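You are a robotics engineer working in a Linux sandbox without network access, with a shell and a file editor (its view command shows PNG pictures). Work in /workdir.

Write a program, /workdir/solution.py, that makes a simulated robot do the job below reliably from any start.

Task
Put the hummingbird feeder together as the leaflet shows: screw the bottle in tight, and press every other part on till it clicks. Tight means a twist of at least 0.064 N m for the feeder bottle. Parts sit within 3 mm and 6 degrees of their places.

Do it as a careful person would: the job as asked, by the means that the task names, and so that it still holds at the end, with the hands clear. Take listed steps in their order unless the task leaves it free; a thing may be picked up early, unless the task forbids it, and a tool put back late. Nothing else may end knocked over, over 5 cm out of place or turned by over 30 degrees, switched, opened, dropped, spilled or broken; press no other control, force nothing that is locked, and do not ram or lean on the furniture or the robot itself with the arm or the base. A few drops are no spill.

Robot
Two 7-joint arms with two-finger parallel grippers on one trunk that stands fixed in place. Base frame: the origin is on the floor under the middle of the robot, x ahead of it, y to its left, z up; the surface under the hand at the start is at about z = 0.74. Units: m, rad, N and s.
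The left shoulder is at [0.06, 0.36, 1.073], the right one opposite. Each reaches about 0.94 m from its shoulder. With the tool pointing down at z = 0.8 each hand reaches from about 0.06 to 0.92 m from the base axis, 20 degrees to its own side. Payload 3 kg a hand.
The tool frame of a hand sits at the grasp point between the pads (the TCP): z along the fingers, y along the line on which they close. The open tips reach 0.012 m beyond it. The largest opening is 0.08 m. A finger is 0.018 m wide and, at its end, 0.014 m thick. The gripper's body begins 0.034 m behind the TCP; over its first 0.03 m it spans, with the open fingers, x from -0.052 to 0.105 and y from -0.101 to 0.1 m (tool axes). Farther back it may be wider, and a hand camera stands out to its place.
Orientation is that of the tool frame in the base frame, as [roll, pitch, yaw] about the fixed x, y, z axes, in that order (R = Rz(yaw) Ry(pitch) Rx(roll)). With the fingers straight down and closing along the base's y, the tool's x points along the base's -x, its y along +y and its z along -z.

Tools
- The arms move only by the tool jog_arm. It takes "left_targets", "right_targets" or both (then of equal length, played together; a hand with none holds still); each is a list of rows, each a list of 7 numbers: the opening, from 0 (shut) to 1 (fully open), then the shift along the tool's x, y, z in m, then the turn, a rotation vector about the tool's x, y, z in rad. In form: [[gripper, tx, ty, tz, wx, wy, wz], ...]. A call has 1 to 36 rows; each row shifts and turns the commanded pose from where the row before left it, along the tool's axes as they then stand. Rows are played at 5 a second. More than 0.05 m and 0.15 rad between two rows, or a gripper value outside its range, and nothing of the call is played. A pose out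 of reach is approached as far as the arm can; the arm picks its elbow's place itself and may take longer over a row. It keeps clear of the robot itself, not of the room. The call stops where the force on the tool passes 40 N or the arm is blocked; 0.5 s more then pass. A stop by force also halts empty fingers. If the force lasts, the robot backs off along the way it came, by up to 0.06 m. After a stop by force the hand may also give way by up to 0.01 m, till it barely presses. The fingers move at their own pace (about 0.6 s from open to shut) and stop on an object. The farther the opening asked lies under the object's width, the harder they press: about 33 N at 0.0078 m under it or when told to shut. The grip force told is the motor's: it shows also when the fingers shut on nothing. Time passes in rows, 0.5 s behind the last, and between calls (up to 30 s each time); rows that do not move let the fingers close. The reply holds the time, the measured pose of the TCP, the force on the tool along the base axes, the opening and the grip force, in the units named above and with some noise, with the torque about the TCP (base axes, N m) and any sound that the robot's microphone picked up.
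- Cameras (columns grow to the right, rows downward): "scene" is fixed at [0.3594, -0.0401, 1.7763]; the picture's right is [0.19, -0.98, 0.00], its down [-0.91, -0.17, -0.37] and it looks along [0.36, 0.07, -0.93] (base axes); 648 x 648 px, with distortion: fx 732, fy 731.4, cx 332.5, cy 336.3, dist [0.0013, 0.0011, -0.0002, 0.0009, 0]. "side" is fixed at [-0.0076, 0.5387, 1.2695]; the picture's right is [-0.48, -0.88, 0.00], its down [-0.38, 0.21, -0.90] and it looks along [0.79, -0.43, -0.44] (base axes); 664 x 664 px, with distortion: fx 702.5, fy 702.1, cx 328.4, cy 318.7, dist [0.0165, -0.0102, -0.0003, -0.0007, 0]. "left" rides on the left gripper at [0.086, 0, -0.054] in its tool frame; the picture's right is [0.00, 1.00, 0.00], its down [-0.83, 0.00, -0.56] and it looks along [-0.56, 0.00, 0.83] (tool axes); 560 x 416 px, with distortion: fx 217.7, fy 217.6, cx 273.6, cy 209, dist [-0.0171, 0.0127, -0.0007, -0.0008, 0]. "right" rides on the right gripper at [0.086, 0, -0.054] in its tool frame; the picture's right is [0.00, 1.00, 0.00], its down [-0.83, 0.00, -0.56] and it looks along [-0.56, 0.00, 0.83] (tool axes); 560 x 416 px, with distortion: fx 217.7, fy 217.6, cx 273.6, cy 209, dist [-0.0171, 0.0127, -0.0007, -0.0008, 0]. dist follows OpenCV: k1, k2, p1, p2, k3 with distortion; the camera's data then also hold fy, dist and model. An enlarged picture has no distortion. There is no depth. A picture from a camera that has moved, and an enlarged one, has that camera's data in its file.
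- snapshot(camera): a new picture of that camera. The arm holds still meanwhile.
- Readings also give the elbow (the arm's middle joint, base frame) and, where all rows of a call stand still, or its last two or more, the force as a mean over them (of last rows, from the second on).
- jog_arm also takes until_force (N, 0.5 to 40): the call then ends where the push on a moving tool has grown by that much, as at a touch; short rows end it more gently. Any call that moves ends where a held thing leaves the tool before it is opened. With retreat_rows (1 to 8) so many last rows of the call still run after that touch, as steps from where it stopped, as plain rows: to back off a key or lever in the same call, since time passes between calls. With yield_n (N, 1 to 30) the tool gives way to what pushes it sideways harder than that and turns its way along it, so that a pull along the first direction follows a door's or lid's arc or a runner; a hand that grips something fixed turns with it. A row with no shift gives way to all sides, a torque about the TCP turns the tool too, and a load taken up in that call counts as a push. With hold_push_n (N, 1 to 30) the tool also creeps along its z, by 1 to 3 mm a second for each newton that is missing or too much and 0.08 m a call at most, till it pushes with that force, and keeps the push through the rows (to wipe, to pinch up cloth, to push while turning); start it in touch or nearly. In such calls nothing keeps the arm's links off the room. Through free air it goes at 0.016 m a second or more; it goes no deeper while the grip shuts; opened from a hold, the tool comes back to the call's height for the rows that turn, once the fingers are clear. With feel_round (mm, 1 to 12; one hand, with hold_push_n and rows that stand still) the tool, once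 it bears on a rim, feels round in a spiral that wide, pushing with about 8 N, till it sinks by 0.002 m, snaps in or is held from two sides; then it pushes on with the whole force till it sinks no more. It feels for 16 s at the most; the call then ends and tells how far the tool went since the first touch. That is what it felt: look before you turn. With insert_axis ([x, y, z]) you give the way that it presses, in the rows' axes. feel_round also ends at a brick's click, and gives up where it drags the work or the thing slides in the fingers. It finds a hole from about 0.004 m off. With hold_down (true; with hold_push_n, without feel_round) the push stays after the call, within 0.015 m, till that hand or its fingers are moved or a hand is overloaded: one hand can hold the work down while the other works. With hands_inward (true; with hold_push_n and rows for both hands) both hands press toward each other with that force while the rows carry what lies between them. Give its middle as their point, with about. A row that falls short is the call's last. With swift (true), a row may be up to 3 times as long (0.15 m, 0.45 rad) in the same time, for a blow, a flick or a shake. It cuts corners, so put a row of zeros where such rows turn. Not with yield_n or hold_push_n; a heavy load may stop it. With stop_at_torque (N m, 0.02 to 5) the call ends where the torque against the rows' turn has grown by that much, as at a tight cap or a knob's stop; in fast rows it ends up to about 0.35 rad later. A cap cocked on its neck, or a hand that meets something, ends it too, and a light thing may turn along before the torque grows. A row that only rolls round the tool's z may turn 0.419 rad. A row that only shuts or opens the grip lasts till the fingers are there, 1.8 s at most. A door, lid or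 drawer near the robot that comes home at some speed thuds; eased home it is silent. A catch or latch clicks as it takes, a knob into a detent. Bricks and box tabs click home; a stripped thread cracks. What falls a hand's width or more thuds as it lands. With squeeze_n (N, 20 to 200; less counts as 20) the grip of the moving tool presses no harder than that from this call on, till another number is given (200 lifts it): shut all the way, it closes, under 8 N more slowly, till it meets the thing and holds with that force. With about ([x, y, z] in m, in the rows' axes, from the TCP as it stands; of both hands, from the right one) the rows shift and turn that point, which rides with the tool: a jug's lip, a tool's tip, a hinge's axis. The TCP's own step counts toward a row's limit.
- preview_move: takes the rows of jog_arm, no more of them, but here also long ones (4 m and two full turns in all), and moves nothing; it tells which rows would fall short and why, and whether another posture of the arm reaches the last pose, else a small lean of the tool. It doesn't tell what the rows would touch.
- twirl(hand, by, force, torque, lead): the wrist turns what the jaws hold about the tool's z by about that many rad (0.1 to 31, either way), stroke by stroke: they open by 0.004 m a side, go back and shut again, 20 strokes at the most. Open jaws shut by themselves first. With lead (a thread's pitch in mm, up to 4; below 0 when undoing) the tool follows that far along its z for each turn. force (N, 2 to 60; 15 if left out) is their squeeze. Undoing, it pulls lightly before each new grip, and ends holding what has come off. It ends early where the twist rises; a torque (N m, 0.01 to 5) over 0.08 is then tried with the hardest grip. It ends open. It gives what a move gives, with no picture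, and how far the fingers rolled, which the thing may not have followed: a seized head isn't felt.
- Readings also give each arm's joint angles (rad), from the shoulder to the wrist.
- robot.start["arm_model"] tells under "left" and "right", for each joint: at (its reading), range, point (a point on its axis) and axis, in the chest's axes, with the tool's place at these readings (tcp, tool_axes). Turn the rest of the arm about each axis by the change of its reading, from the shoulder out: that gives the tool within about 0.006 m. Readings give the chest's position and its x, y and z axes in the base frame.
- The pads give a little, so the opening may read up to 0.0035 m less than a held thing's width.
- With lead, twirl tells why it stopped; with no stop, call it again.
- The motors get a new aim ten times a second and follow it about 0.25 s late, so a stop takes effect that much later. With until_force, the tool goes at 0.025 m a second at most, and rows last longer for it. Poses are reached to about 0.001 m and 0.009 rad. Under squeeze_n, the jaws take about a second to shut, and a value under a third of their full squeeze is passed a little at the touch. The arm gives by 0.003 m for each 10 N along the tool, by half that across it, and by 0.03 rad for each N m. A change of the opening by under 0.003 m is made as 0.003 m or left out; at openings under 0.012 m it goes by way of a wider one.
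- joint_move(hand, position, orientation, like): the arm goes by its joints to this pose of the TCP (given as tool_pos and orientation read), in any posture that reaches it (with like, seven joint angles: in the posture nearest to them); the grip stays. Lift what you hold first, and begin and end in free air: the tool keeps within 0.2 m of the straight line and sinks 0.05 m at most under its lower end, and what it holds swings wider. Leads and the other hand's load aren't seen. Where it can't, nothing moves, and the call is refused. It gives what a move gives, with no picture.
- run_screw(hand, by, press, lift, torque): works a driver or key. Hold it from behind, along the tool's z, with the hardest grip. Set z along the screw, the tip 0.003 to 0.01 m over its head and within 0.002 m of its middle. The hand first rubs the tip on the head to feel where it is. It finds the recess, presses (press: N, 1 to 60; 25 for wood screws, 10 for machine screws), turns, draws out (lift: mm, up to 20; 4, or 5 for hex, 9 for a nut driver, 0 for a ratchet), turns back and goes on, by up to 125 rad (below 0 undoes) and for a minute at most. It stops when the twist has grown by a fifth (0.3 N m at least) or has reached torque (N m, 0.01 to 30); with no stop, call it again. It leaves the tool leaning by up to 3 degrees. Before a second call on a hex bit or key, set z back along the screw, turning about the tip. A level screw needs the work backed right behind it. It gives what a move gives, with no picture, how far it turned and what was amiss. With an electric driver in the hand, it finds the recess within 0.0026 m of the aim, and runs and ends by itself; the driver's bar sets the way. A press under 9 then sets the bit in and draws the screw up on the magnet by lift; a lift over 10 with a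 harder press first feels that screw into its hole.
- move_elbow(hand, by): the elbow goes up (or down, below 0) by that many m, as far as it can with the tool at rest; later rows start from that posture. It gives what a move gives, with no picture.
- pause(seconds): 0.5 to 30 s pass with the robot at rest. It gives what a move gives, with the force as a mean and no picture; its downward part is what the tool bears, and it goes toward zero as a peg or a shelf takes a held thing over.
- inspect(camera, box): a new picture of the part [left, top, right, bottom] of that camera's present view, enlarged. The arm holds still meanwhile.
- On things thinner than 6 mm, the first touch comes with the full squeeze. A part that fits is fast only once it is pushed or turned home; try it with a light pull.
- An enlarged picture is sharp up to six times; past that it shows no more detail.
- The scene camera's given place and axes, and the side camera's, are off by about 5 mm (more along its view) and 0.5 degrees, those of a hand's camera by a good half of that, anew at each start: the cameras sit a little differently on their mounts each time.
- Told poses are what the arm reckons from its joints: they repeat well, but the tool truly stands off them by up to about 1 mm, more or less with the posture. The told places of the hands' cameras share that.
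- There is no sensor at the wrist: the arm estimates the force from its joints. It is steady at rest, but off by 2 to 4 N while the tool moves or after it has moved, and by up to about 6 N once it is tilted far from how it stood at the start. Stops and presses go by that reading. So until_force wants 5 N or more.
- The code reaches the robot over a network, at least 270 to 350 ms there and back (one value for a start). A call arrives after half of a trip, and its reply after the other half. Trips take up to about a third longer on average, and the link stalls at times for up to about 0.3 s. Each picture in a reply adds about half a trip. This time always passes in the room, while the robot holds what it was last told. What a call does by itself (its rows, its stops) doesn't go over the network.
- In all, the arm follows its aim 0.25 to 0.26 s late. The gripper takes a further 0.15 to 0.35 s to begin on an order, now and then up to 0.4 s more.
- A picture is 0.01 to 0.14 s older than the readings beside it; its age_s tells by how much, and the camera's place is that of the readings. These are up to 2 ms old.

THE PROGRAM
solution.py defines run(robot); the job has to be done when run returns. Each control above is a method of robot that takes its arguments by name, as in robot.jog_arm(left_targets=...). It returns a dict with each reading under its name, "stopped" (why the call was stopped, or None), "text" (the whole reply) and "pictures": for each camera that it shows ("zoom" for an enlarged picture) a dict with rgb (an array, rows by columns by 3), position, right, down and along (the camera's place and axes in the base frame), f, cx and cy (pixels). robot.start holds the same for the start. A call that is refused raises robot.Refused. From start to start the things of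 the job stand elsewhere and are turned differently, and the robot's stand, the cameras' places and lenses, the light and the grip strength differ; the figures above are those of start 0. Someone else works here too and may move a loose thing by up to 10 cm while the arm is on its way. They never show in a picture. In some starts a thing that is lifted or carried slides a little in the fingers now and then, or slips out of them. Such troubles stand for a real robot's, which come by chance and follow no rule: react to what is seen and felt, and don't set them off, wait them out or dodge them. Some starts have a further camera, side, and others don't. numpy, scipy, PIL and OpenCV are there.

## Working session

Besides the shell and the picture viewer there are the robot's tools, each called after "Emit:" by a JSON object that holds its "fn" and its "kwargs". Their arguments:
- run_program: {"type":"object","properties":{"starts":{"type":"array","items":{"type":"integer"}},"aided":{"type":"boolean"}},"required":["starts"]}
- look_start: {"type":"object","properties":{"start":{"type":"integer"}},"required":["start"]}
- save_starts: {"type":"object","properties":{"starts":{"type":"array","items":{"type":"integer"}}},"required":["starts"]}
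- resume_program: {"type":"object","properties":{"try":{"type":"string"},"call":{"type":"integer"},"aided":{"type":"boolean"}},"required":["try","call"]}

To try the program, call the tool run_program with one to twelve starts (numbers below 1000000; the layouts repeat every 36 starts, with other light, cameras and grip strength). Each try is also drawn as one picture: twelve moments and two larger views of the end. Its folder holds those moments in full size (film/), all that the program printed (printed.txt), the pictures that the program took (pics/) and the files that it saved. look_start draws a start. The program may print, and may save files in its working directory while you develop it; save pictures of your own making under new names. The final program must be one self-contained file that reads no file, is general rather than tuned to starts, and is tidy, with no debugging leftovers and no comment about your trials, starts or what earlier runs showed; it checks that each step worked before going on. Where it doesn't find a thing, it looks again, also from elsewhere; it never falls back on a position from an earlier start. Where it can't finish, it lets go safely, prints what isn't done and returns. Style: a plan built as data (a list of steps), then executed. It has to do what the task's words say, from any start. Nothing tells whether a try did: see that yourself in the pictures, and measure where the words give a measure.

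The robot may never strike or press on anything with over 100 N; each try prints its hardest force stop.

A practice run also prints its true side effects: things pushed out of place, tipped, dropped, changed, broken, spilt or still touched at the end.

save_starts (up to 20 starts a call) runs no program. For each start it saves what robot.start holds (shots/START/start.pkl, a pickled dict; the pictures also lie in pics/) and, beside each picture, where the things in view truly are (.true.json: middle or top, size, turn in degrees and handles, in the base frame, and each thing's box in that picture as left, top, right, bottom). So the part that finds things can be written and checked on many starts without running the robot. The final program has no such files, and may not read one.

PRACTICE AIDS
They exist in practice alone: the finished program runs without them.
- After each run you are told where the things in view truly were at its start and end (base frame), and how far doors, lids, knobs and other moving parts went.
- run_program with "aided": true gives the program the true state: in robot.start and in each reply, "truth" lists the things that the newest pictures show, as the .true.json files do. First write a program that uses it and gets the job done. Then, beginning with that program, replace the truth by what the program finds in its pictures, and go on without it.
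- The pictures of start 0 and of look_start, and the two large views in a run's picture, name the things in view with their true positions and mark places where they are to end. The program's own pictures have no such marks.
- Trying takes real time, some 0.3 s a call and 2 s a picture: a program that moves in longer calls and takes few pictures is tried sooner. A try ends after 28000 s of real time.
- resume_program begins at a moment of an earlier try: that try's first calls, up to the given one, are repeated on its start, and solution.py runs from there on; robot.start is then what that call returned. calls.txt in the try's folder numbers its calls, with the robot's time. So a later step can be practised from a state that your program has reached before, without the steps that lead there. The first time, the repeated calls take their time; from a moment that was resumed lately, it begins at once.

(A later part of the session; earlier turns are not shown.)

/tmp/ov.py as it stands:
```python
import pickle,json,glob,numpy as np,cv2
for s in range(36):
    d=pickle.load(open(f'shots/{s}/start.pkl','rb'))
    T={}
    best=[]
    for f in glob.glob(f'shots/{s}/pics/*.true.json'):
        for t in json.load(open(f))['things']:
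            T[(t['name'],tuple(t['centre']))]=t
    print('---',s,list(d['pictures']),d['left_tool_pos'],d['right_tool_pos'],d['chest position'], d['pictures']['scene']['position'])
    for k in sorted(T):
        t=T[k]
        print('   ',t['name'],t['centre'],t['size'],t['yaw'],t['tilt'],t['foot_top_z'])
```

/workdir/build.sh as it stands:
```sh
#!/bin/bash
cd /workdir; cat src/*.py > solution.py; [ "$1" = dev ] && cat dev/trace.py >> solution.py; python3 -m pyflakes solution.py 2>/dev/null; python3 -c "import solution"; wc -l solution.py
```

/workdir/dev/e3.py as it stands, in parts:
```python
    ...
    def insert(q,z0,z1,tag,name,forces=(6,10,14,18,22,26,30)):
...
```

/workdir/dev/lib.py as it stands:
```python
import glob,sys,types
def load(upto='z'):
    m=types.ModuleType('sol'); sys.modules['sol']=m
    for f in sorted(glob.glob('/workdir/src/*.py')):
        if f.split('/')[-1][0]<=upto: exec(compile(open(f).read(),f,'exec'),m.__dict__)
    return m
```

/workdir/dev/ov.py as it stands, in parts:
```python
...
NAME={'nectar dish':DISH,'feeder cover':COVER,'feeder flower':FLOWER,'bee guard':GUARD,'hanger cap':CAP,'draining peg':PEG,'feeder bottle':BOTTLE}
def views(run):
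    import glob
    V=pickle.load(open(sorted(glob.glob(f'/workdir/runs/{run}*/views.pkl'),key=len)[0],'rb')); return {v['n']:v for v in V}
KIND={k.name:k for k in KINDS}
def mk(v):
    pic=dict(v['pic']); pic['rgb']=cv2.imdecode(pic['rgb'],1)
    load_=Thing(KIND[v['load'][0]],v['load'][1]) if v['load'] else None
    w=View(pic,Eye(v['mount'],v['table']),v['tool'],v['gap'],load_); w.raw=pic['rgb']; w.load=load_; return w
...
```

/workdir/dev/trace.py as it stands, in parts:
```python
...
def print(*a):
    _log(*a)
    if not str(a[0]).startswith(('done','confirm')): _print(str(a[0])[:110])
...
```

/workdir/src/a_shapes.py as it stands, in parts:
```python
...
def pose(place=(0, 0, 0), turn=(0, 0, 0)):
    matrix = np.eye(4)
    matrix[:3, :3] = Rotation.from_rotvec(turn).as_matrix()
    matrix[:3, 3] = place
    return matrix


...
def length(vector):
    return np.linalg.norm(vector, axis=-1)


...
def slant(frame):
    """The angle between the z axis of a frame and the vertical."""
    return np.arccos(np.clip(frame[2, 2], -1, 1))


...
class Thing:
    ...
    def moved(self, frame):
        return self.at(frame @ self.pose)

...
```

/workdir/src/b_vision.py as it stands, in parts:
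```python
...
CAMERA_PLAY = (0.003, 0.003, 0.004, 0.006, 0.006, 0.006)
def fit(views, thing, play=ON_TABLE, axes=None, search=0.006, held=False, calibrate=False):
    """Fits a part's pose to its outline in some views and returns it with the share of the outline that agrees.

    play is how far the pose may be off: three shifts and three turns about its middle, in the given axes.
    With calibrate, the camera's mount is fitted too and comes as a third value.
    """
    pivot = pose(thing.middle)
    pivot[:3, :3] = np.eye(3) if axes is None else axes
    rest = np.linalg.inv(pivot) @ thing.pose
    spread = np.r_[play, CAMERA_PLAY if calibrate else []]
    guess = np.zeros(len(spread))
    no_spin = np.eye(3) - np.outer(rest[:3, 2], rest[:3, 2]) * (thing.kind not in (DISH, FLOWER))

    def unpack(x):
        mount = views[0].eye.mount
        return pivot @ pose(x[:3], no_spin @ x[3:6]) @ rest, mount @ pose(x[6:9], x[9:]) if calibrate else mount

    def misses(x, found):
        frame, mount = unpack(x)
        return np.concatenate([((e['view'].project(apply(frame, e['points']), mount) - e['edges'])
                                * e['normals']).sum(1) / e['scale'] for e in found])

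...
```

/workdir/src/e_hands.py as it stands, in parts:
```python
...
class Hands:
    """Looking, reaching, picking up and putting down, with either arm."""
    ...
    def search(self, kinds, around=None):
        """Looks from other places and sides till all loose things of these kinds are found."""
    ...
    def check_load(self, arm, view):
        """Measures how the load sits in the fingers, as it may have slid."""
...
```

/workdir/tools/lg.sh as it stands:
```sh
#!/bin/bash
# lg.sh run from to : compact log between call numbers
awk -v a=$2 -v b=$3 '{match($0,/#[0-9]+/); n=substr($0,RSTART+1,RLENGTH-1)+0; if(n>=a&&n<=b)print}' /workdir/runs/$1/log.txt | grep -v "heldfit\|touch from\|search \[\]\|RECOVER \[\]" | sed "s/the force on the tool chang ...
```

Emit:
{"fn": "run_program", "kwargs": {"starts": [30,32,33,34,35,36,37,38], "aided": true}}

```text
start 30: the program ran to its end; ended at 827 s after 424 calls; force stops 1, the hardest at 40 N; side effects: none; picture: runs/031_start30/film.png
truly, at the start (base frame, m): nectar dish middle [0.701, 0.097, 0.761], turned 91.0 degrees; feeder cover middle [0.712, 0.337, 0.752], turned -167.0 degrees; feeder flower middle [0.562, 0.033, 0.749], turned 106.0 degrees; bee guard middle [0.657, -0.389, 0.748], turned 81.0 degrees; feeder flower middle [0.561, 0.496, 0.749], turned -5.0 degrees; bee guard middle [0.625, -0.192, 0.748], turned 132.0 degrees; feeder flower middle [0.562, 0.24, 0.749], turned -160.0 degrees; bee guard middle [0.604, -0.08, 0.748], turned -85.0 degrees; feeder flower middle [0.555, 0.428, 0.749], turned -32.0 degrees; bee guard middle [0.884, 0.073, 0.748], turned 14.0 degrees; feeder bottle middle [0.734, -0.035, 0.768], turned 129.0 degrees; hanger cap middle [0.663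, -0.248, 0.76], turned -122.0 degrees; draining peg middle [0.814, -0.124, 0.761], turned -76.0 degrees
truly, at the end (base frame, m): nectar dish middle [0.636, 0.074, 0.761], turned 40.0 degrees; feeder cover middle [0.636, 0.074, 0.77], turned 130.0 degrees; feeder flower middle [0.668, 0.036, 0.776], turned 23.0 degrees; bee guard middle [0.604, 0.112, 0.787], turned 11.0 degrees; feeder flower middle [0.598, 0.042, 0.776], turned -125.0 degrees; bee guard middle [0.674, 0.106, 0.787], turned -164.0 degrees; feeder flower middle [0.674, 0.106, 0.776], turned 95.0 degrees; bee guard middle [0.668, 0.036, 0.787], turned -169.0 degrees; feeder flower middle [0.604, 0.112, 0.776], turned 20.0 degrees; bee guard middle [0.598, 0.042, 0.787], turned 10.0 degrees; feeder bottle middle [0.636, 0.074, 0.843], turned 52.0 degrees; hanger cap middle [0.636, 0.074, 0.929], turned -60.0 degrees
the feeder is together

start 32: the program ran to its end; ended at 770 s after 415 calls; force stops 0; side effects: none; picture: runs/031_start32/film.png
truly, at the start (base frame, m): nectar dish middle [0.784, 0.092, 0.761], turned 10.0 degrees; feeder cover middle [0.778, 0.361, 0.752], turned 77.0 degrees; feeder flower middle [0.612, -0.014, 0.749], turned 21.0 degrees; bee guard middle [0.558, 0.007, 0.748], turned -102.0 degrees; feeder flower middle [0.589, 0.46, 0.749], turned -151.0 degrees; bee guard middle [0.595, 0.173, 0.748], turned 106.0 degrees; feeder flower middle [0.72, 0.544, 0.749], turned 41.0 degrees; bee guard middle [0.589, -0.242, 0.748], turned -15.0 degrees; feeder flower middle [0.561, 0.305, 0.749], turned 149.0 degrees; bee guard middle [0.781, -0.274, 0.748], turned 162.0 degrees; feeder bottle middle [0.604, -0.192, 0.768], turned 33.0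 degrees; hanger cap middle [0.632, -0.329, 0.76], turned -151.0 degrees; draining peg middle [0.772, -0.129, 0.761], turned -90.0 degrees
truly, at the end (base frame, m): nectar dish middle [0.635, 0.01, 0.761], turned -8.0 degrees; feeder cover middle [0.635, 0.01, 0.77], turned 82.0 degrees; feeder flower middle [0.685, 0.004, 0.776], turned 63.0 degrees; bee guard middle [0.641, 0.06, 0.787], turned 172.0 degrees; feeder flower middle [0.585, 0.017, 0.776], turned -81.0 degrees; bee guard middle [0.685, 0.004, 0.787], turned 171.0 degrees; feeder flower middle [0.628, -0.04, 0.776], turned -77.0 degrees; bee guard middle [0.628, -0.04, 0.787], turned -8.0 degrees; feeder flower middle [0.641, 0.06, 0.776], turned 62.0 degrees; bee guard middle [0.585, 0.017, 0.787], turned 173.0 degrees; feeder bottle middle [0.635, 0.01, 0.843], turned -79.0 degrees; hanger cap middle [0.635, 0.01, 0.929], turned 166.0 degrees
setback (set the dish where both hands can work): the fingers did not close on the bee guard
the feeder is together

start 33: the program ran to its end; ended at 853 s after 447 calls; force stops 2, the hardest at 43 N; side effects: none; picture: runs/031_start33/film.png
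truly, at the start (base frame, m): nectar dish middle [0.728, 0.096, 0.761], turned 85.0 degrees; feeder cover middle [0.791, 0.345, 0.752], turned 162.0 degrees; feeder flower middle [0.6, 0.252, 0.749], turned 130.0 degrees; bee guard middle [0.627, -0.219, 0.748], turned 163.0 degrees; feeder flower middle [0.573, 0.391, 0.749], turned 75.0 degrees; bee guard middle [0.89, -0.283, 0.748], turned 84.0 degrees; feeder flower middle [0.565, 0.153, 0.749], turned -116.0 degrees; bee guard middle [0.802, -0.244, 0.748], turned 159.0 degrees; feeder flower middle [0.654, 0.378, 0.749], turned 10.0 degrees; bee guard middle [0.592, -0.173, 0.748], turned -28.0 degrees; feeder bottle middle [0.695, -0.291, 0.768], turned -110.0 degrees; hanger cap middle [0.652, -0.1, 0.76], turned 128.0 degrees; draining peg middle [0.772, -0.129, 0.761], turned -90.0 degrees
truly, at the end (base frame, m): nectar dish middle [0.644, 0.032, 0.761], turned 35.0 degrees; feeder cover middle [0.644, 0.032, 0.77], turned 125.0 degrees; feeder flower middle [0.673, -0.008, 0.776], turned 88.0 degrees; bee guard middle [0.685, 0.061, 0.787], turned -176.0 degrees; feeder flower middle [0.616, 0.073, 0.776], turned 90.0 degrees; bee guard middle [0.604, 0.004, 0.787], turned 125.0 degrees; feeder flower middle [0.685, 0.061, 0.776], turned 162.0 degrees; bee guard middle [0.616, 0.073, 0.787], turned 126.0 degrees; feeder flower middle [0.604, 0.004, 0.776], turned -129.0 degrees; bee guard middle [0.673, -0.008, 0.787], turned -55.0 degrees; feeder bottle middle [0.644, 0.032, 0.843], turned -115.0 degrees; hanger cap middle [0.644, 0.032, 0.929], turned 121.0 degrees
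setback (press bee guard 3 on): the bee guard did not click onto its seat
the feeder is together

start 34: the program ran to its end; ended at 788 s after 415 calls; force stops 0; side effects: none; picture: runs/031_start34/film.png
truly, at the start (base frame, m): nectar dish middle [0.784, 0.08, 0.761], turned 91.0 degrees; feeder cover middle [0.802, 0.317, 0.752], turned -157.0 degrees; feeder flower middle [0.709, 0.494, 0.749], turned 134.0 degrees; bee guard middle [0.583, -0.092, 0.748], turned -123.0 degrees; feeder flower middle [0.639, 0.404, 0.749], turned -93.0 degrees; bee guard middle [0.63, -0.092, 0.748], turned -134.0 degrees; feeder flower middle [0.644, -0.002, 0.749], turned 9.0 degrees; bee guard middle [0.708, -0.095, 0.748], turned 154.0 degrees; feeder flower middle [0.562, 0.482, 0.749], turned 16.0 degrees; bee guard middle [0.828, -0.309, 0.748], turned 146.0 degrees; feeder bottle middle [0.772, -0.237, 0.768], turned -73.0 degrees; hanger cap middle [0.614, -0.194, 0.76], turned 38.0 degrees
truly, at the end (base frame, m): nectar dish middle [0.641, 0.031, 0.761], turned 37.0 degrees; feeder cover middle [0.641, 0.031, 0.77], turned 127.0 degrees; feeder flower middle [0.611, 0.071, 0.776], turned 165.0 degrees; bee guard middle [0.681, 0.061, 0.787], turned -174.0 degrees; feeder flower middle [0.681, 0.061, 0.776], turned 90.0 degrees; bee guard middle [0.671, -0.009, 0.787], turned -174.0 degrees; feeder flower middle [0.671, -0.009, 0.776], turned 23.0 degrees; bee guard middle [0.611, 0.071, 0.787], turned 127.0 degrees; feeder flower middle [0.601, 0.001, 0.776], turned -119.0 degrees; bee guard middle [0.601, 0.001, 0.787], turned 67.0 degrees; feeder bottle middle [0.641, 0.031, 0.843], turned -109.0 degrees; hanger cap middle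 [0.641, 0.031, 0.929], turned 32.0 degrees
the feeder is together

start 35: the program ran to its end; ended at 756 s after 403 calls; force stops 0; side effects: none; picture: runs/031_start35/film.png
truly, at the start (base frame, m): nectar dish middle [0.781, 0.093, 0.761], turned 172.0 degrees; feeder cover middle [0.671, 0.299, 0.752], turned 178.0 degrees; feeder flower middle [0.614, 0.082, 0.749], turned 132.0 degrees; bee guard middle [0.593, -0.357, 0.748], turned 17.0 degrees; feeder flower middle [0.611, 0.525, 0.749], turned -150.0 degrees; bee guard middle [0.64, -0.077, 0.748], turned 58.0 degrees; feeder flower middle [0.82, 0.33, 0.749], turned 34.0 degrees; bee guard middle [0.624, 0.011, 0.748], turned 68.0 degrees; feeder flower middle [0.548, 0.272, 0.749], turned 113.0 degrees; bee guard middle [0.89, -0.353, 0.748], turned 169.0 degrees; feeder bottle middle [0.578, -0.243, 0.768], turned 168.0 degrees; hanger cap middle [0.657, -0.138, 0.76], turned -128.0 degrees; draining peg middle [0.772, -0.129, 0.761], turned -90.0 degrees; leaflet middle [1.044, 0.081, 0.873], turned -85.0 degrees
truly, at the end (base frame, m): nectar dish middle [0.64, 0.048, 0.761], turned 127.0 degrees; feeder cover middle [0.64, 0.048, 0.77], turned 127.0 degrees; feeder flower middle [0.67, 0.008, 0.776], turned 92.0 degrees; bee guard middle [0.61, 0.088, 0.787], turned 8.0 degrees; feeder flower middle [0.6, 0.017, 0.776], turned 92.0 degrees; bee guard middle [0.68, 0.078, 0.787], turned 7.0 degrees; feeder flower middle [0.68, 0.078, 0.776], turned -53.0 degrees; bee guard middle [0.67, 0.008, 0.787], turned -53.0 degrees; feeder flower middle [0.61, 0.088, 0.776], turned 92.0 degrees; bee guard middle [0.6, 0.017, 0.787], turned -172.0 degrees; feeder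 bottle middle [0.64, 0.048, 0.843], turned -113.0 degrees; hanger cap middle [0.64, 0.048, 0.929], turned -64.0 degrees
the feeder is together

start 36: the program ran to its end; ended at 788 s after 431 calls; force stops 0; side effects: none; picture: runs/031_start36/film.png
truly, at the start (base frame, m): nectar dish middle [0.801, 0.121, 0.761], turned -84.0 degrees; feeder cover middle [0.757, 0.376, 0.752], turned 157.0 degrees; feeder flower middle [0.569, 0.306, 0.749], turned -42.0 degrees; bee guard middle [0.707, -0.115, 0.748], turned 33.0 degrees; feeder flower middle [0.599, 0.068, 0.749], turned 163.0 degrees; bee guard middle [0.633, -0.251, 0.748], turned -55.0 degrees; feeder flower middle [0.649, 0.191, 0.749], turned 52.0 degrees; bee guard middle [0.67, -0.163, 0.748], turned -17.0 degrees; feeder flower middle [0.556, 0.149, 0.749], turned -37.0 degrees; bee guard middle [0.817, -0.076, 0.748], turned 178.0 degrees; feeder bottle middle [0.88, -0.237, 0.768], turned -130.0 degrees; hanger cap middle [0.812, -0.337, 0.76], turned 121.0 degrees; draining peg middle [0.792, -0.182, 0.761], turned -72.0 degrees
truly, at the end (base frame, m): nectar dish middle [0.634, 0.004, 0.761], turned -145.0 degrees; feeder cover middle [0.634, 0.004, 0.77], turned 125.0 degrees; feeder flower middle [0.594, -0.025, 0.776], turned 164.0 degrees; bee guard middle [0.675, 0.033, 0.787], turned -54.0 degrees; feeder flower middle [0.675, 0.033, 0.776], turned 17.0 degrees; bee guard middle [0.606, 0.044, 0.787], turned -172.0 degrees; feeder flower middle [0.663, -0.037, 0.776], turned 15.0 degrees; bee guard middle [0.663, -0.037, 0.787], turned -112.0 degrees; feeder flower middle [0.606, 0.044, 0.776], turned 11.0 degrees; bee guard middle [0.594, -0.025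, 0.787], turned -175.0 degrees; feeder bottle middle [0.634, 0.004, 0.843], turned -103.0 degrees; hanger cap middle [0.634, 0.004, 0.929], turned -143.0 degrees
setback (set the dish where both hands can work): the dish slipped out of the fingers
the feeder is together

start 37: the program ran to its end; ended at 775 s after 398 calls; force stops 0; side effects: none; picture: runs/031_start37/film.png
truly, at the start (base frame, m): nectar dish middle [0.738, 0.076, 0.761], turned -89.0 degrees; feeder cover middle [0.746, 0.402, 0.752], turned 110.0 degrees; feeder flower middle [0.583, -0.05, 0.749], turned 123.0 degrees; bee guard middle [0.526, 0.115, 0.748], turned 0.0 degrees; feeder flower middle [0.563, 0.074, 0.749], turned 89.0 degrees; bee guard middle [0.631, -0.226, 0.748], turned 99.0 degrees; feeder flower middle [0.585, 0.279, 0.749], turned -15.0 degrees; bee guard middle [0.729, -0.077, 0.748], turned -42.0 degrees; feeder flower middle [0.564, 0.475, 0.749], turned 120.0 degrees; bee guard middle [0.572, -0.182, 0.748], turned 35.0 degrees; feeder bottle middle [0.702, -0.345, 0.768], turned 116.0 degrees; hanger cap middle [0.626, -0.283, 0.76], turned -146.0 degrees; draining peg middle [0.772, -0.179, 0.761], turned -90.0 degrees
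truly, at the end (base frame, m): nectar dish middle [0.65, 0.058, 0.761], turned -145.0 degrees; feeder cover middle [0.65, 0.058, 0.77], turned 35.0 degrees; feeder flower middle [0.69, 0.087, 0.776], turned 15.0 degrees; bee guard middle [0.609, 0.029, 0.787], turned -116.0 degrees; feeder flower middle [0.678, 0.017, 0.776], turned 88.0 degrees; bee guard middle [0.621, 0.099, 0.787], turned 6.0 degrees; feeder flower middle [0.621, 0.099, 0.776], turned 14.0 degrees; bee guard middle [0.678, 0.017, 0.787], turned -53.0 degrees; feeder flower middle [0.609, 0.029, 0.776], turned -51.0 degrees; bee guard middle [0.69, 0.087, 0.787], turned -2.0 degrees; feeder bottle middle [0.65, 0.058, 0.843], turned -114.0 degrees; hanger cap middle [0.65, 0.058, 0.929], turned -153.0 degrees; draining peg middle [0.771, -0.178, 0.761], turned -90.0 degrees
the feeder is together

start 38: the program ran to its end; ended at 715 s after 371 calls; force stops 0; side effects: none; picture: runs/031_start38/film.png
truly, at the start (base frame, m): nectar dish middle [0.722, 0.081, 0.761], turned -90.0 degrees; feeder cover middle [0.698, 0.307, 0.752], turned 31.0 degrees; feeder flower middle [0.566, 0.051, 0.749], turned -110.0 degrees; bee guard middle [0.682, -0.233, 0.748], turned 5.0 degrees; feeder flower middle [0.823, 0.467, 0.749], turned 176.0 degrees; bee guard middle [0.67, -0.156, 0.748], turned -153.0 degrees; feeder flower middle [0.556, 0.347, 0.749], turned 125.0 degrees; bee guard middle [0.628, -0.291, 0.748], turned -130.0 degrees; feeder flower middle [0.635, 0.566, 0.749], turned -93.0 degrees; bee guard middle [0.822, -0.314, 0.748], turned -73.0 degrees; feeder bottle middle [0.648, -0.08, 0.768], turned 36.0 degrees; hanger cap middle [0.582, -0.238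, 0.76], turned -177.0 degrees; draining peg middle [0.772, -0.129, 0.761], turned -90.0 degrees
truly, at the end (base frame, m): nectar dish middle [0.64, 0.064, 0.761], turned -142.0 degrees; feeder cover middle [0.64, 0.064, 0.77], turned -52.0 degrees; feeder flower middle [0.67, 0.025, 0.776], turned -122.0 degrees; bee guard middle [0.67, 0.025, 0.787], turned 9.0 degrees; feeder flower middle [0.609, 0.104, 0.776], turned 165.0 degrees; bee guard middle [0.679, 0.095, 0.787], turned 127.0 degrees; feeder flower middle [0.679, 0.095, 0.776], turned 19.0 degrees; bee guard middle [0.609, 0.104, 0.787], turned 131.0 degrees; feeder flower middle [0.6, 0.034, 0.776], turned 161.0 degrees; bee guard middle [0.6, 0.034, 0.787], turned -112.0 degrees; feeder bottle middle [0.64, 0.064, 0.843], turned -112.0 degrees; hanger cap middle [0.64, 0.064, 0.929], turned -141.0 degrees
the feeder is together
```

```bash
cd /workdir; for s in 30 34 37; do tools/lg.sh 031_start$s 0 999 150 | awk '/done: stand the bottle/{f=1} /done: screw/{f=0} f' | grep -E "hp:|turned" | sed 's/jog //' ; echo; done; tools/lg.sh 031_start33 0 999 170 | grep -B22 -A8 "setback"
```

```text
#338] right {hp: 6} [0.6339, 0.0762, 0.9004] f [1.1, 2.3, 4.7] tz 0.22 gap 0.0554 
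#339] right {hp: 6} [0.6339, 0.0762, 0.9003] f [0.5, 0.3, 5.5] tz 0.02 gap 0.0554 
#340] turned 4.13 dish followed 0.20 z 0.9003
#351] left {hp: 11} [0.6341, 0.0762, 0.8973] f [-3.5, 3.4, 10.3] tz -0.11 gap 0.0557 
#352] turned 0.85 dish followed 0.00 z 0.8973
#353] left {hp: 11} [0.6345, 0.0767, 0.8967] f [-1.4, 0.4, 9.5] tz -0.04 gap 0.0557 
#354] turned 0.85 dish followed 0.00 z 0.8967
#355] left {hp: 11} [0.635, 0.0769, 0.8961] f [0.5, -1.3, 9.7] tz -0.05 gap 0.0557 
#356] turned 0.85 dish followed 0.00 z 0.8961
#357] left {hp: 11} [0.6354, 0.0765, 0.8959] f [-0.9, 0.7, 9.3] tz -0.28 gap 0.0555 
#358] turned 0.85 dish followed -0.00 z 0.8959
#359] left {hp: 11} [0.6355, 0.0762, 0.895] f [-1.7, 2.9, 10.2] tz -0.12 gap 0.0555 
#360] turned 0.85 dish followed 0.00 z 0.8950
#371] left {hp: 11} [0.6348, 0.0761, 0.8975] f [-5.4, -0.4, 12.5] tz -0.01 gap 0.0558 
#372] turned 0.85 dish followed -0.01 z 0.8975
#373] left {hp: 11} [0.6358, 0.0759, 0.8969] f [-3.3, -0.2, 8.9] tz 0.09 gap 0.0558 
#374] turned 0.85 dish followed 0.02 z 0.8969
#375] left {hp: 11} [0.6359, 0.0761, 0.8964] f [1.1, 2.1, 11.5] tz 0.04 gap 0.0558 
#376] turned 0.85 dish followed 0.00 z 0.8964
#377] left {hp: 11} [0.6363, 0.0759, 0.8957] f [-1.3, 0.4, 11.2] tz -0.05 gap 0.0558 
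#378] turned 0.85 dish followed 0.00 z 0.8957
#379] left {hp: 11} [0.6355, 0.0759, 0.8951] f [1.1, -0.7, 9.2] tz 0.03 gap 0.0558 
#380] turned 0.85 dish followed 0.01 z 0.8951
#391] left {hp: 11} [0.6358, 0.0741, 0.8976] f [-1.0, -0.1, 10.6] tz 0.19 gap 0.055 
#392] turned 0.85 dish followed 0.68 z 0.8976

#322] right {hp: 6} [0.6364, 0.0313, 0.8998] f [-2.0, -0.7, 4.7] tz 0.08 gap 0.0559 
#323] right {hp: 6} [0.6366, 0.0319, 0.8997] f [-3.6, -1.0, 3.3] tz -0.03 gap 0.0559 
#324] turned 4.18 dish followed 0.13 z 0.8997
#333] left {hp: 11} [0.6372, 0.0322, 0.8975] f [-1.2, -0.7, 9.8] tz 0.07 gap 0.0556 
#334] turned 0.85 dish followed -0.00 z 0.8975
#335] left {hp: 11} [0.6374, 0.0318, 0.897] f [0.6, 1.4, 10.0] tz -0.04 gap 0.0556 
#336] turned 0.85 dish followed 0.00 z 0.8970
#337] left {hp: 11} [0.6373, 0.0316, 0.8963] f [2.5, -2.7, 9.5] tz 0.1 gap 0.0556 
#338] turned 0.85 dish followed 0.00 z 0.8963
#339] left {hp: 11} [0.637, 0.0314, 0.8958] f [-0.1, 0.7, 9.9] tz 0.04 gap 0.0556 
#340] turned 0.85 dish followed -0.00 z 0.8958
#341] left {hp: 11} [0.6371, 0.0313, 0.8952] f [0.5, 0.9, 10.0] tz 0.0 gap 0.0556 
#342] turned 0.85 dish followed 0.00 z 0.8952
#353] left {hp: 11} [0.6377, 0.0316, 0.8981] f [-1.0, 1.2, 10.6] tz -0.03 gap 0.0552 
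#354] turned 0.85 dish followed -0.00 z 0.8981
#355] left {hp: 11} [0.6379, 0.0318, 0.8975] f [1.1, -0.6, 9.8] tz -0.05 gap 0.0552 
#356] turned 0.85 dish followed 0.00 z 0.8975
#357] left {hp: 11} [0.6384, 0.0316, 0.8969] f [1.6, 0.9, 12.0] tz -0.07 gap 0.0552 
#358] turned 0.85 dish followed -0.00 z 0.8969
#359] left {hp: 11} [0.6383, 0.0316, 0.8963] f [1.6, -2.6, 12.7] tz 0.09 gap 0.0552 
#360] turned 0.85 dish followed -0.00 z 0.8963
#361] left {hp: 11} [0.6383, 0.0314, 0.8956] f [0.2, -0.1, 11.4] tz 0.15 gap 0.0552 
#362] turned 0.85 dish followed 0.00 z 0.8956
#373] left {hp: 11} [0.6391, 0.0302, 0.8981] f [1.2, -0.8, 10.4] tz 0.15 gap 0.0552 
#374] turned 0.85 dish followed 0.79 z 0.8981

#316] right {hp: 6} [0.6425, 0.057, 0.9] f [2.7, 2.2, 5.8] tz -0.44 gap 0.0554 
#317] right {hp: 6} [0.6425, 0.057, 0.8999] f [0.2, 1.1, 5.2] tz -0.23 gap 0.0554 
#318] turned 4.16 dish followed 0.06 z 0.8999
#327] left {hp: 11} [0.642, 0.057, 0.8972] f [-2.1, 2.1, 11.6] tz -0.12 gap 0.055 
#328] turned 0.85 dish followed -0.00 z 0.8972
#329] left {hp: 11} [0.6421, 0.0571, 0.8971] f [-0.8, 4.2, 11.4] tz -0.09 gap 0.055 
#330] turned 0.85 dish followed 0.00 z 0.8971
#331] left {hp: 11} [0.6437, 0.0566, 0.8966] f [0.6, 2.0, 10.6] tz -0.07 gap 0.055 
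#332] turned 0.85 dish followed 0.02 z 0.8966
#333] left {hp: 11} [0.6437, 0.0561, 0.8961] f [-0.2, 1.7, 10.2] tz -0.09 gap 0.055 
#334] turned 0.85 dish followed 0.01 z 0.8961
#335] left {hp: 11} [0.6435, 0.056, 0.8955] f [1.4, 1.7, 8.3] tz -0.02 gap 0.055 
#336] turned 0.85 dish followed 0.00 z 0.8955
#347] left {hp: 11} [0.6446, 0.0557, 0.8974] f [-0.7, 3.3, 9.9] tz -0.13 gap 0.0547 
#348] turned 0.85 dish followed 0.01 z 0.8974
#349] left {hp: 11} [0.6447, 0.0556, 0.8969] f [-0.9, 2.4, 10.6] tz -0.1 gap 0.0547 
#350] turned 0.85 dish followed 0.00 z 0.8969
#351] left {hp: 11} [0.6451, 0.0552, 0.8964] f [0.0, -1.0, 11.1] tz -0.09 gap 0.0547 
#352] turned 0.85 dish followed 0.01 z 0.8964
#353] left {hp: 11} [0.6451, 0.0551, 0.8959] f [1.8, 1.5, 11.8] tz -0.16 gap 0.0547 
#354] turned 0.85 dish followed -0.00 z 0.8959
#355] left {hp: 11} [0.6457, 0.0549, 0.8956] f [2.1, 1.9, 11.4] tz -0.05 gap 0.0547 
#356] turned 0.85 dish followed 0.01 z 0.8956
#367] left {hp: 11} [0.6457, 0.0545, 0.8983] f [1.2, 0.0, 11.8] tz 0.09 gap 0.055 
#368] turned 0.85 dish followed 0.82 z 0.8983

#194] jog right {hp: 10} [0.6384, 0.0874, 0.7931] f [-1.5, -0.3, 9.3] tz -0.03 gap 0.0165 ['heard: snap']
#197] done: press bee guard 2 on
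#197] pick right bee guard [ 0.7975 -0.2475]
#202] saw bee guard [ 0.8021 -0.245 ] yaw -19.0 0.86 err=[ 0.1 -1. ] z=[0.74, 0.756] tilt=0
#207] holds 0.0165 at [ 0.3113 -0.0296 14.9001] lean 0 spin 1.94
#210] in hand: shift [-4.4 0.4 4.8] turn [-0. 7.5 0. ] err=[-5.6 -0. ] z=[0.817, 0.834] tilt=0
#210] saw dish [0.6338 0.0375] yaw -4.9 0.91 err=[-0.2 -0.5] z=[0.74, 0.782] tilt=0
#213] jog right {uf: 6} [0.5904, 0.0419, 0.7995] f [-0.3, -0.4, 1.8] tz 0.15 gap 0.0165 
#213] touched at [ 0.1 -0.2 1.9]
#214] jog right {hp: 10} [0.591, 0.042, 0.7988] f [-1.0, -2.0, 9.8] tz 0.21 gap 0.0165 
#215] jog right {hp: 18} [0.5916, 0.0423, 0.796] f [0.6, -4.1, 17.3] tz 0.13 gap 0.0165 
#216] jog right {hp: 25} [0.5917, 0.0423, 0.7959] f [-1.2, -5.7, 26.2] tz 0.14 gap 0.0165 
#217] jog right {hp: 30} [0.5919, 0.0424, 0.7922] f [0.4, -4.9, 28.5] tz 0.13 gap 0.0165 
#218] jog right {uf: 37} [0.5934, 0.0426, 0.7916] f [-0.4, -1.3, 5.1] tz -0.03 gap 0.0165 the force on the tool passed its limit at 41 
#225] saw dish [0.6336 0.0378] yaw -5.0 0.96 err=[-0.4 -0.2] z=[0.74, 0.782] tilt=0
#228] jog right {uf: 6} [0.5834, 0.0429, 0.8102] f [-0.5, 0.6, 1.3] tz 0.17 gap 0.0 
#228] touched at [-0.1 0.8 3.2]
#229] jog right {hp: 10} [0.5834, 0.0428, 0.81] f [-2.8, 1.4, 8.5] tz 0.13 gap 0.0 
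#230] jog right {hp: 18} [0.5841, 0.0432, 0.8101] f [-4.9, 0.0, 17.8] tz 0.1 gap 0.0 
#231] jog right {hp: 25} [0.585, 0.0433, 0.8097] f [-5.4, -1.3, 24.6] tz 0.07 gap 0.0 
#232] jog right {hp: 30} [0.5853, 0.0434, 0.8096] f [-6.3, -2.2, 29.9] tz 0.04 gap 0.0 
#233] jog right {uf: 37} [0.5893, 0.0443, 0.8095] f [-0.7, 0.3, 2.7] tz 0.11 gap 0.0101 the force on the tool passed its limit at 43 
#235] setback (press bee guard 3 on): the bee guard did not click onto its seat
#253] stray? bee guard [0.5835 0.0421] 0.86
#253] pose support 0.70
#253] tracked bee guard z 0.791 tilt 9 0.0 err=[-0.9 -0.8] z=[0.777, 0.802] tilt=26
#258] holds 0.0162 at [-1.3137 -0.0028 17.1276] lean 0 spin -0.48
#261] jog left {uf: 6} [0.5796, 0.2298, 0.7593] f [-2.4, -2.7, -0.2] tz -0.05 gap 0.0162 
#261] touched at [-0.4 -0.2 2.2]
#263] put bee guard [0.58 0.2313]
#277] stray? bee guard [0.58 0.2313] 0.82
```

```bash
cd /workdir; cat > dev/t_held.py <<'E'
import sys,glob; sys.path.insert(0,'/workdir/dev')
from ov import *
np.set_printoptions(precision=1,suppress=True,linewidth=200)
# gather the in-hand views with truth into one file
out=[]
for f in sorted(glob.glob('/workdir/runs/0*/views.pkl')):
    run=f.split('/')[3]
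    if run<sys.argv[1]: continue
    for v in pickle.load(open(f,'rb')):
        if v['load'] and v['truth'] and v['pic']['rgb'] is not None:
            kind=KIND[v['load'][0]]; m=Thing(kind,v['tool']@v['load'][1]).middle
            c=[t for t in v['truth'] if NAME.get(t['name']) is kind and length(m-t['centre'])<0.03]
            if c: v['true']=min(c,key=lambda t:length(m-t['centre'])); v['run']=run; v['truth']=None; out.append(v)
pickle.dump(out,open('/workdir/dev/held.pkl','wb')); print(len(out))
E
python3 dev/t_held.py 022; grep -h "in hand" runs/03[01]*/log.txt | wc -l;  grep "in hand" runs/02[2356]*/log.txt runs/03[01]*/log.txt | python3 -c "
import sys,re,numpy as np
for l in sys.stdin:
    m=re.search(r'err=\[(.*?)\]',l)
    if m:
        e=np.array([float(x) for x in m[1].split()])
        if 2.2<np.hypot(*e)<30: print(re.sub(r' +',' ',l.replace('runs/','').replace('/log.txt','')).strip()[:170])
"
```

```text
475
189
023_start14:[363s #184] in hand: shift [-2.1 -0. 1.9] turn [ 0. -0.2 0. ] err=[ 2.6 -0.2] z=[0.817, 0.833] tilt=0
023_start15:[742s #394] in hand: shift [ 1.8 0.3 -1.6] turn [ 0. -1. -0.] err=[ 2. -1.4] z=[0.95, 0.991] tilt=0
023_start16:[569s #315] in hand: shift [-1.7 0.2 1.8] turn [ 0. -0.1 0. ] err=[2. 1.7] z=[0.818, 0.834] tilt=1
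023_start17:[344s #193] in hand: shift [-1.3 0.4 0.9] turn [-0. -0.7 -0. ] err=[2. 1.] z=[0.816, 0.832] tilt=0
023_start17:[416s #233] in hand: shift [-1.2 0.2 1. ] turn [ 0. -0.4 0. ] err=[2.1 0.7] z=[0.816, 0.832] tilt=0
023_start9:[119s #63] in hand: shift [-2.7 0.2 2.5] turn [-0. -4.2 0.9] err=[1.4 3.4] z=[0.806, 0.825] tilt=0
025_start20:[427s #231] in hand: shift [-1.9 -0. 2.1] turn [-0. -0.2 -0. ] err=[ 2.7 -0.1] z=[0.816, 0.832] tilt=0
025_start22:[403s #209] in hand: shift [-2.1 -0. 1.6] turn [-0. -0.5 0. ] err=[ 2.2 -0.1] z=[0.816, 0.832] tilt=0
025_start23:[246s #126] in hand: shift [-2.3 0.9 1.6] turn [ 0. -3.4 -3. ] err=[2.2 2.1] z=[0.807, 0.826] tilt=0
025_start24:[551s #299] in hand: shift [-4.5 -0. 4. ] turn [ 0. 2.4 -0. ] err=[2.5 4.3] z=[0.817, 0.833] tilt=0
030_start18:[366s #195] in hand: shift [-1.5 -0.3 1.7] turn [-0. -0.6 0. ] err=[ 2.7 -0. ] z=[0.816, 0.832] tilt=0
030_start25:[637s #330] in hand: shift [-2.2 -0.3 1.2] turn [ 0. -0.2 0. ] err=[-0.3 -2.7] z=[0.817, 0.833] tilt=0
030_start26:[234s #119] in hand: shift [-3.3 0.5 2.1] turn [ 0.1 -4.4 -2.6] err=[2.6 2.2] z=[0.806, 0.824] tilt=0
030_start26:[496s #261] in hand: shift [-2.9 -0.2 3.6] turn [-0. 5.7 0. ] err=[-0.9 2.7] z=[0.817, 0.833] tilt=0
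030_start30:[395s #211] in hand: shift [-1.7 0.1 1.4] turn [-0. 0.4 0. ] err=[0.3 3. ] z=[0.814, 0.83] tilt=0
030_start30:[424s #228] in hand: shift [-3.4 0.2 4.1] turn [0. 8.9 0. ] err=[2.5 4.5] z=[0.814, 0.83] tilt=0
031_start30:[388s #208] in hand: shift [-3.4 0.1 5.8] turn [ 0. 7.6 -0. ] err=[-0.6 5.6] z=[0.814, 0.83] tilt=0
031_start30:[513s #275] in hand: shift [-1.4 0.1 0.6] turn [ 0. -0.5 -0. ] err=[-0.5 -2.2] z=[0.816, 0.832] tilt=0
031_start30:[594s #314] in hand: shift [-0.3 -0.8 2.6] turn [ 0.2 -0.9 -0.6] err=[0.2 2.2] z=[0.803, 0.956] tilt=0
031_start32:[393s #215] in hand: shift [-2.9 0.5 2.3] turn [-0. -0.2 0. ] err=[3.3 2.1] z=[0.815, 0.831] tilt=0
031_start33:[311s #171] in hand: shift [-1.5 0.3 1.2] turn [ 0. -0.4 -0. ] err=[2.4 0.2] z=[0.816, 0.832] tilt=0
031_start33:[344s #190] in hand: shift [-2.6 0.6 1.9] turn [ 0. -1.9 -0. ] err=[1.6 2.1] z=[0.815, 0.831] tilt=0
031_start33:[380s #210] in hand: shift [-4.4 0.4 4.8] turn [-0. 7.5 0. ] err=[-5.6 -0. ] z=[0.817, 0.834] tilt=0
031_start34:[455s #244] in hand: shift [-1.9 0.1 1.8] turn [ 0. -0.2 0. ] err=[ 2.9 -0.2] z=[0.815, 0.832] tilt=0
031_start36:[399s #223] in hand: shift [-1.9 0.3 1.1] turn [-0. -0.1 -0. ] err=[0.9 2.2] z=[0.815, 0.831] tilt=0
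031_start36:[429s #242] in hand: shift [-2.3 0.2 2.2] turn [ 0. -0.2 -0. ] err=[2.2 0.3] z=[0.814, 0.83] tilt=0
031_start37:[733s #386] in hand: shift [ 1.6 0.2 -2.6] turn [-0.1 -0.9 -0. ] err=[-2.6 -0.1] z=[0.949, 0.989] tilt=0
```

```bash
cd /workdir; cat > dev/t_held2.py <<'E'
import sys,glob; sys.path.insert(0,'/workdir/dev')
from ov import *
import lib
np.set_printoptions(precision=1,suppress=True,linewidth=200)
H=pickle.load(open('/workdir/dev/held.pkl','rb'))
class A: pass
kinds=sys.argv[1].split(','); res={}
for i,v in enumerate(H):
    if v['load'][0].split()[-1] not in kinds or i%int(sys.argv[2]): continue
    w=mk(v); a=A(); a.load=w.load; p0=a.load.pose.copy(); R=w.tool[:3,:3]
    e0=(a.load.moved(w.tool).middle-v['true']['centre'])@R*1e3
    try: Hands.check_load(None,a,w)
    except Setback as s: print(v['run'],v['n'],s,e0,v['true']['tilt']); continue
    t=a.load.moved(w.tool); e=(t.middle-v['true']['centre'])@R*1e3; tilt=np.degrees(slant(t.pose))
    res.setdefault(v['load'][0],[]).append((*e0,*e,tilt-v['true']['tilt']))
    if length(e[:2])>2.2 or length(e0)>3 or abs(tilt-v['true']['tilt'])>3 or v['true']['tilt']>2: print(v['run'],v['n'],v['load'][0],'before',e0,'after',e,f'tilt {tilt:.0f} true',v['true']['tilt'])
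for k,r in res.items():
    r=np.array(r); print(k,len(r),'median',np.median(r,0),'p90',np.percentile(np.abs(r),90,axis=0),'max',np.abs(r).max(0))
E
./build.sh; cat dev/lib.py; (time python3 dev/t_held2.py guard 1) > /tmp/a.txt 2>&1 & python3 dev/t_held2.py flower,cap,cover,bottle 2 > /tmp/b.txt 2>&1; wait; cat /tmp/a.txt /tmp/b.txt
```

```text
1948 solution.py
import glob,sys,types
def load(upto='z'):
    m=types.ModuleType('sol'); sys.modules['sol']=m
    for f in sorted(glob.glob('/workdir/src/*.py')):
        if f.split('/')[-1][0]<=upto: exec(compile(open(f).read(),f,'exec'),m.__dict__)
    return m
023_start14 184 bee guard before [-0.5  0.   0.3] after [-2.6 -0.   2.2] tilt 0 true 0
023_start16 315 bee guard before [-0.9 -0.5  0.2] after [-2.6 -0.3  2. ] tilt 0 true 1
023_start17 193 bee guard before [-1.1 -0.4 -0.2] after [-2.3 -0.   0.6] tilt 1 true 0
023_start17 233 bee guard before [-1.1 -0.1 -0.3] after [-2.2  0.   0.7] tilt 1 true 0
025_start20 180 bee guard before [ 0.5 -0.1 -0. ] after [-1.1 -0.3  2.2] tilt 11 true 0
025_start20 231 bee guard before [-0.8  0.2 -0.1] after [-2.7  0.2  2. ] tilt 0 true 0
025_start22 209 bee guard before [-0.2  0.  -0.3] after [-2.2  0.   1.2] tilt 0 true 0
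025_start24 299 bee guard before [-0.   0.2 -0.2] after [-4.9  0.2  3.9] tilt 3 true 0
027_start23 1070 bee guard before [-5.7  1.9  0.8] after [-6.2  2.5 -0.9] tilt 0 true 92
027_start23 1094 bee guard before [-3.   0.9  0.9] after [-3.5  1.3 -2.1] tilt 0 true 88
027_start23 1118 bee guard before [-3.8  0.   1. ] after [-4.8  0.5 -1.9] tilt 1 true 90
027_start23 1141 bee guard before [-2.3 -0.5  0.8] after [-11.2  -0.1   7.6] tilt 19 true 93
027_start23 1144 bee guard before [-11.   -0.4   7.7] after [-11.4  -0.7   6.9] tilt 1 true 88
027_start5 990 bee guard before [-2.  -1.5 -0.3] after [ 0.7 -1.6 -5.4] tilt 4 true 118
028_start2 731 bee guard before [-0.4 -0.1 -0.4] after [-2.7 -0.1  1.9] tilt 0 true 0
030_start18 195 bee guard before [-1.2  0.  -0.5] after [-2.7 -0.3  1.2] tilt 1 true 0
030_start25 330 bee guard before [-0.3 -0.8  0.3] after [-2.4 -1.1  1.5] tilt 0 true 0
030_start26 261 bee guard before [ 0.9  0.  -0.4] after [-2.8 -0.2  3.3] tilt 5 true 0
030_start30 211 bee guard before [-1.1  0.9 -0.4] after [-2.9  1.   0.9] tilt 0 true 0
030_start30 228 bee guard before [-0.2  1.4 -0.6] after [-4.9  1.6  3.7] tilt 9 true 0
031_start30 208 bee guard before [-1.1 -0.  -1.6] after [-5.6  0.1  4.2] tilt 7 true 0
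031_start30 275 bee guard before [-1.  -0.  -0.1] after [-2.3  0.1  0.6] tilt 1 true 0
031_start32 215 bee guard before [-0.7  1.  -0.7] after [-3.6  1.5  1.5] tilt 0 true 0
031_start33 171 bee guard before [-0.9 -0.4 -0.4] after [-2.4 -0.1  0.9] tilt 1 true 0
031_start33 190 bee guard before [-0.4 -0.8 -0.5] after [-2.7 -0.2  1.4] tilt 2 true 0
031_start33 210 bee guard before [-0.2 -0.2 -0.6] after [-5.6  0.2  4.3] tilt 7 true 0
031_start34 244 bee guard before [-1.  -0.3 -0.6] after [-2.9 -0.1  1.2] tilt 0 true 0
031_start36 223 bee guard before [-0.5 -0.2 -0.6] after [-2.4  0.1  0.6] tilt 0 true 0
bee guard 141 median [-0.2 -0.  -0.3 -1.1  0.   0.5  0.3] p90 [1.1 0.8 0.8 2.7 0.9 2.  1. ] max [ 11.    1.9   7.7  11.4   2.5   7.6 114.4]

real	0m12.091s
user	0m11.943s
sys	0m0.112s
023_start9 63 flower before [-1.7  0.3  0.4] after [-3.7  0.5  2.9] tilt 4 true 0
025_start17 389 hanger cap before [-0.6 -0.  -3.2] after [ 1.5  0.2 -1.6] tilt 1 true 0
025_start21 372 hanger cap before [ 0.2  0.1 -0.2] after [-1.6 -0.   1.6] tilt 6 true 0
025_start23 126 flower before [-1.1  0.   0.3] after [-2.9  1.   2. ] tilt 3 true 0
029_start27 102 flower before [-0.1 -0.6 -0.7] after [-2.  -0.   1.2] tilt 5 true 0
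029_start28 178 bottle before [-0.1 -0.2 -2.8] after [-0.7 -0.5 -0.4] tilt 2 true 3
031_start36 321 bottle before [-0.  0. -2.] after [-0.1  0.4 -0.6] tilt 1 true 3
031_start37 386 hanger cap before [ 0.7 -0.6  0. ] after [ 2.6 -0.4 -2.6] tilt 1 true 0
bottle 59 median [-0.8  0.  -0.3 -0.1 -0.1 -0.2  0.4] p90 [1.5 0.8 0.8 0.9 0.8 1.  1.1] max [2.  1.5 2.8 1.4 1.3 2.5 1.7]
cover 23 median [-0.1  0.   0.1  0.1  0.  -0.2  0.3] p90 [0.9 0.7 0.6 1.1 0.8 0.7 0.5] max [1.2 1.1 0.8 1.4 1.4 0.8 0.6]
flower 73 median [-0.4  0.   0.  -0.3  0.  -0.2  1.6] p90 [1.3 0.8 0.5 1.2 1.  1.  2.1] max [1.8 1.2 0.8 3.7 1.3 2.9 4.7]
hanger cap 14 median [-0.3 -0.1  0.   0.9  0.  -1.2  0.7] p90 [1.1 0.5 0.5 1.6 0.5 2.  1.1] max [1.2 0.6 3.2 2.6 0.6 2.6 5.5]
```

```bash
cd /workdir; python3 - <<'E'
import sys; sys.path.insert(0,'tools'); from sub import sub
sub('src/b_vision.py',
("""    With calibrate, the camera's mount is fitted too and comes as a third value.
""","""    With calibrate, the camera's mount is fitted too and comes as a third value. The outline of a held part
    may seem a little wide or narrow all round, which must not be taken for distance.
"""),
("spread = np.r_[play, CAMERA_PLAY if calibrate else []]","spread = np.r_[play, 0.0005 if held else 1e-6, CAMERA_PLAY if calibrate else []]"),
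("mount @ pose(x[6:9], x[9:]) if","mount @ pose(x[7:10], x[10:]) if"),
("* e['normals']).sum(1) / e['scale'] for e in found])","* e['normals']).sum(1) / e['scale'] for e in found]) + x[6]"))
E
(python3 dev/t_held2.py guard 1) > /tmp/a.txt 2>&1 & python3 dev/t_held2.py flower,cap,cover,bottle 1 > /tmp/b.txt 2>&1; wait; cat /tmp/a.txt /tmp/b.txt
```

```text
023_start1 245 bee guard before [-0.4 -0.2 -0.1] after [ 1.  -0.4 -0.6] tilt 8 true 0
025_start20 180 bee guard before [ 0.5 -0.1 -0. ] after [-0.8 -0.4  2. ] tilt 12 true 0
027_start23 1070 bee guard before [-5.7  1.9  0.8] after [-6.7  2.4 -0.7] tilt 0 true 92
027_start23 1094 bee guard before [-3.   0.9  0.9] after [-4.6  1.2 -1.3] tilt 0 true 88
027_start23 1118 bee guard before [-3.8  0.   1. ] after [-5.3  0.5 -1.5] tilt 1 true 90
027_start23 1141 bee guard before [-2.3 -0.5  0.8] after [-4.   0.4  2. ] tilt 12 true 93
027_start23 1144 bee guard before [-11.   -0.4   7.7] after [-11.7  -1.4   6.3] tilt 0 true 88
027_start5 990 bee guard before [-2.  -1.5 -0.3] after [-3.4 -1.6 -2.4] tilt 0 true 118
030_start30 211 bee guard before [-1.1  0.9 -0.4] after [-4.7  1.1  3. ] tilt 9 true 0
031_start30 208 bee guard before [-1.1 -0.  -1.6] after [-3.   0.1  2.6] tilt 11 true 0
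031_start33 210 bee guard before [-0.2 -0.2 -0.6] after [ 1.4  0.2 -0.6] tilt 8 true 0
bee guard 141 median [-0.2 -0.  -0.3 -0.1  0.  -0.2  0.3] p90 [1.1 0.8 0.8 1.1 0.9 1.  0.8] max [ 11.    1.9   7.7  11.7   2.4   6.3 117.9]
025_start17 389 hanger cap before [-0.6 -0.  -3.2] after [ 1.   0.2 -1.4] tilt 1 true 0
025_start21 372 hanger cap before [ 0.2  0.1 -0.2] after [-3.   0.1  2.5] tilt 6 true 0
025_start25 403 flower before [-1.3 -0.9 -0.3] after [-1.8 -1.4  0. ] tilt 1 true 0
029_start28 178 bottle before [-0.1 -0.2 -2.8] after [ 0.1 -0.5 -1. ] tilt 2 true 3
029_start29 453 bottle before [ 2.4 -0.2  1.8] after [-0.5 -0.   0.1] tilt 1 true 2
029_start29 491 bottle before [-2.   0.3  0.1] after [-2.2  0.3  1.1] tilt 1 true 0
029_start29 639 bottle before [-1.6 -0.4  0.3] after [-2.1 -0.6  1.2] tilt 0 true 0
030_start18 371 bottle before [-1.1  0.   1.4] after [-0.1 -0.3  1.4] tilt 1 true 3
030_start25 356 bottle before [-1.8  0.5 -4.7] after [0.4 0.6 0.3] tilt 5 true 4
030_start26 119 flower before [-0.7  0.2  0.3] after [-4.6  0.7  3.3] tilt 4 true 0
030_start26 328 bottle before [ 1.6 -0.1 -4.6] after [ 1.1 -0.2 -2. ] tilt 4 true 5
031_start32 406 hanger cap before [-0.  -0.  -0.2] after [-2.  -0.1  0.6] tilt 4 true 0
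031_start36 321 bottle before [-0.  0. -2.] after [-0.   0.4 -0.7] tilt 1 true 3
031_start37 181 flower before [-1.3 -0.8  0.3] after [-2.  -1.   0.4] tilt 1 true 0
bottle 117 median [-0.8 -0.1 -0.2 -0.9 -0.2  0.4  0.4] p90 [1.6 0.7 0.9 1.7 0.8 1.2 1.1] max [2.4 1.5 4.7 2.2 1.3 2.3 2. ]
cover 44 median [ 0.1 -0.1 -0.1 -0.1 -0.1  0.   0.3] p90 [0.8 0.7 0.6 1.1 0.8 0.6 0.5] max [1.2 1.1 1.7 1.5 1.3 0.9 0.9]
flower 144 median [-0.4  0.   0.  -0.9  0.   0.4  1.4] p90 [1.2 0.8 0.6 1.6 1.1 1.  1.9] max [1.8 1.3 0.9 4.6 1.4 3.3 3.9]
hanger cap 29 median [-0.2 -0.  -0.2 -0.3  0.2 -0.7  0.6] p90 [1.  0.7 0.5 1.  0.7 1.4 1.3] max [1.2 0.7 3.2 3.  0.9 2.5 6.4]
```

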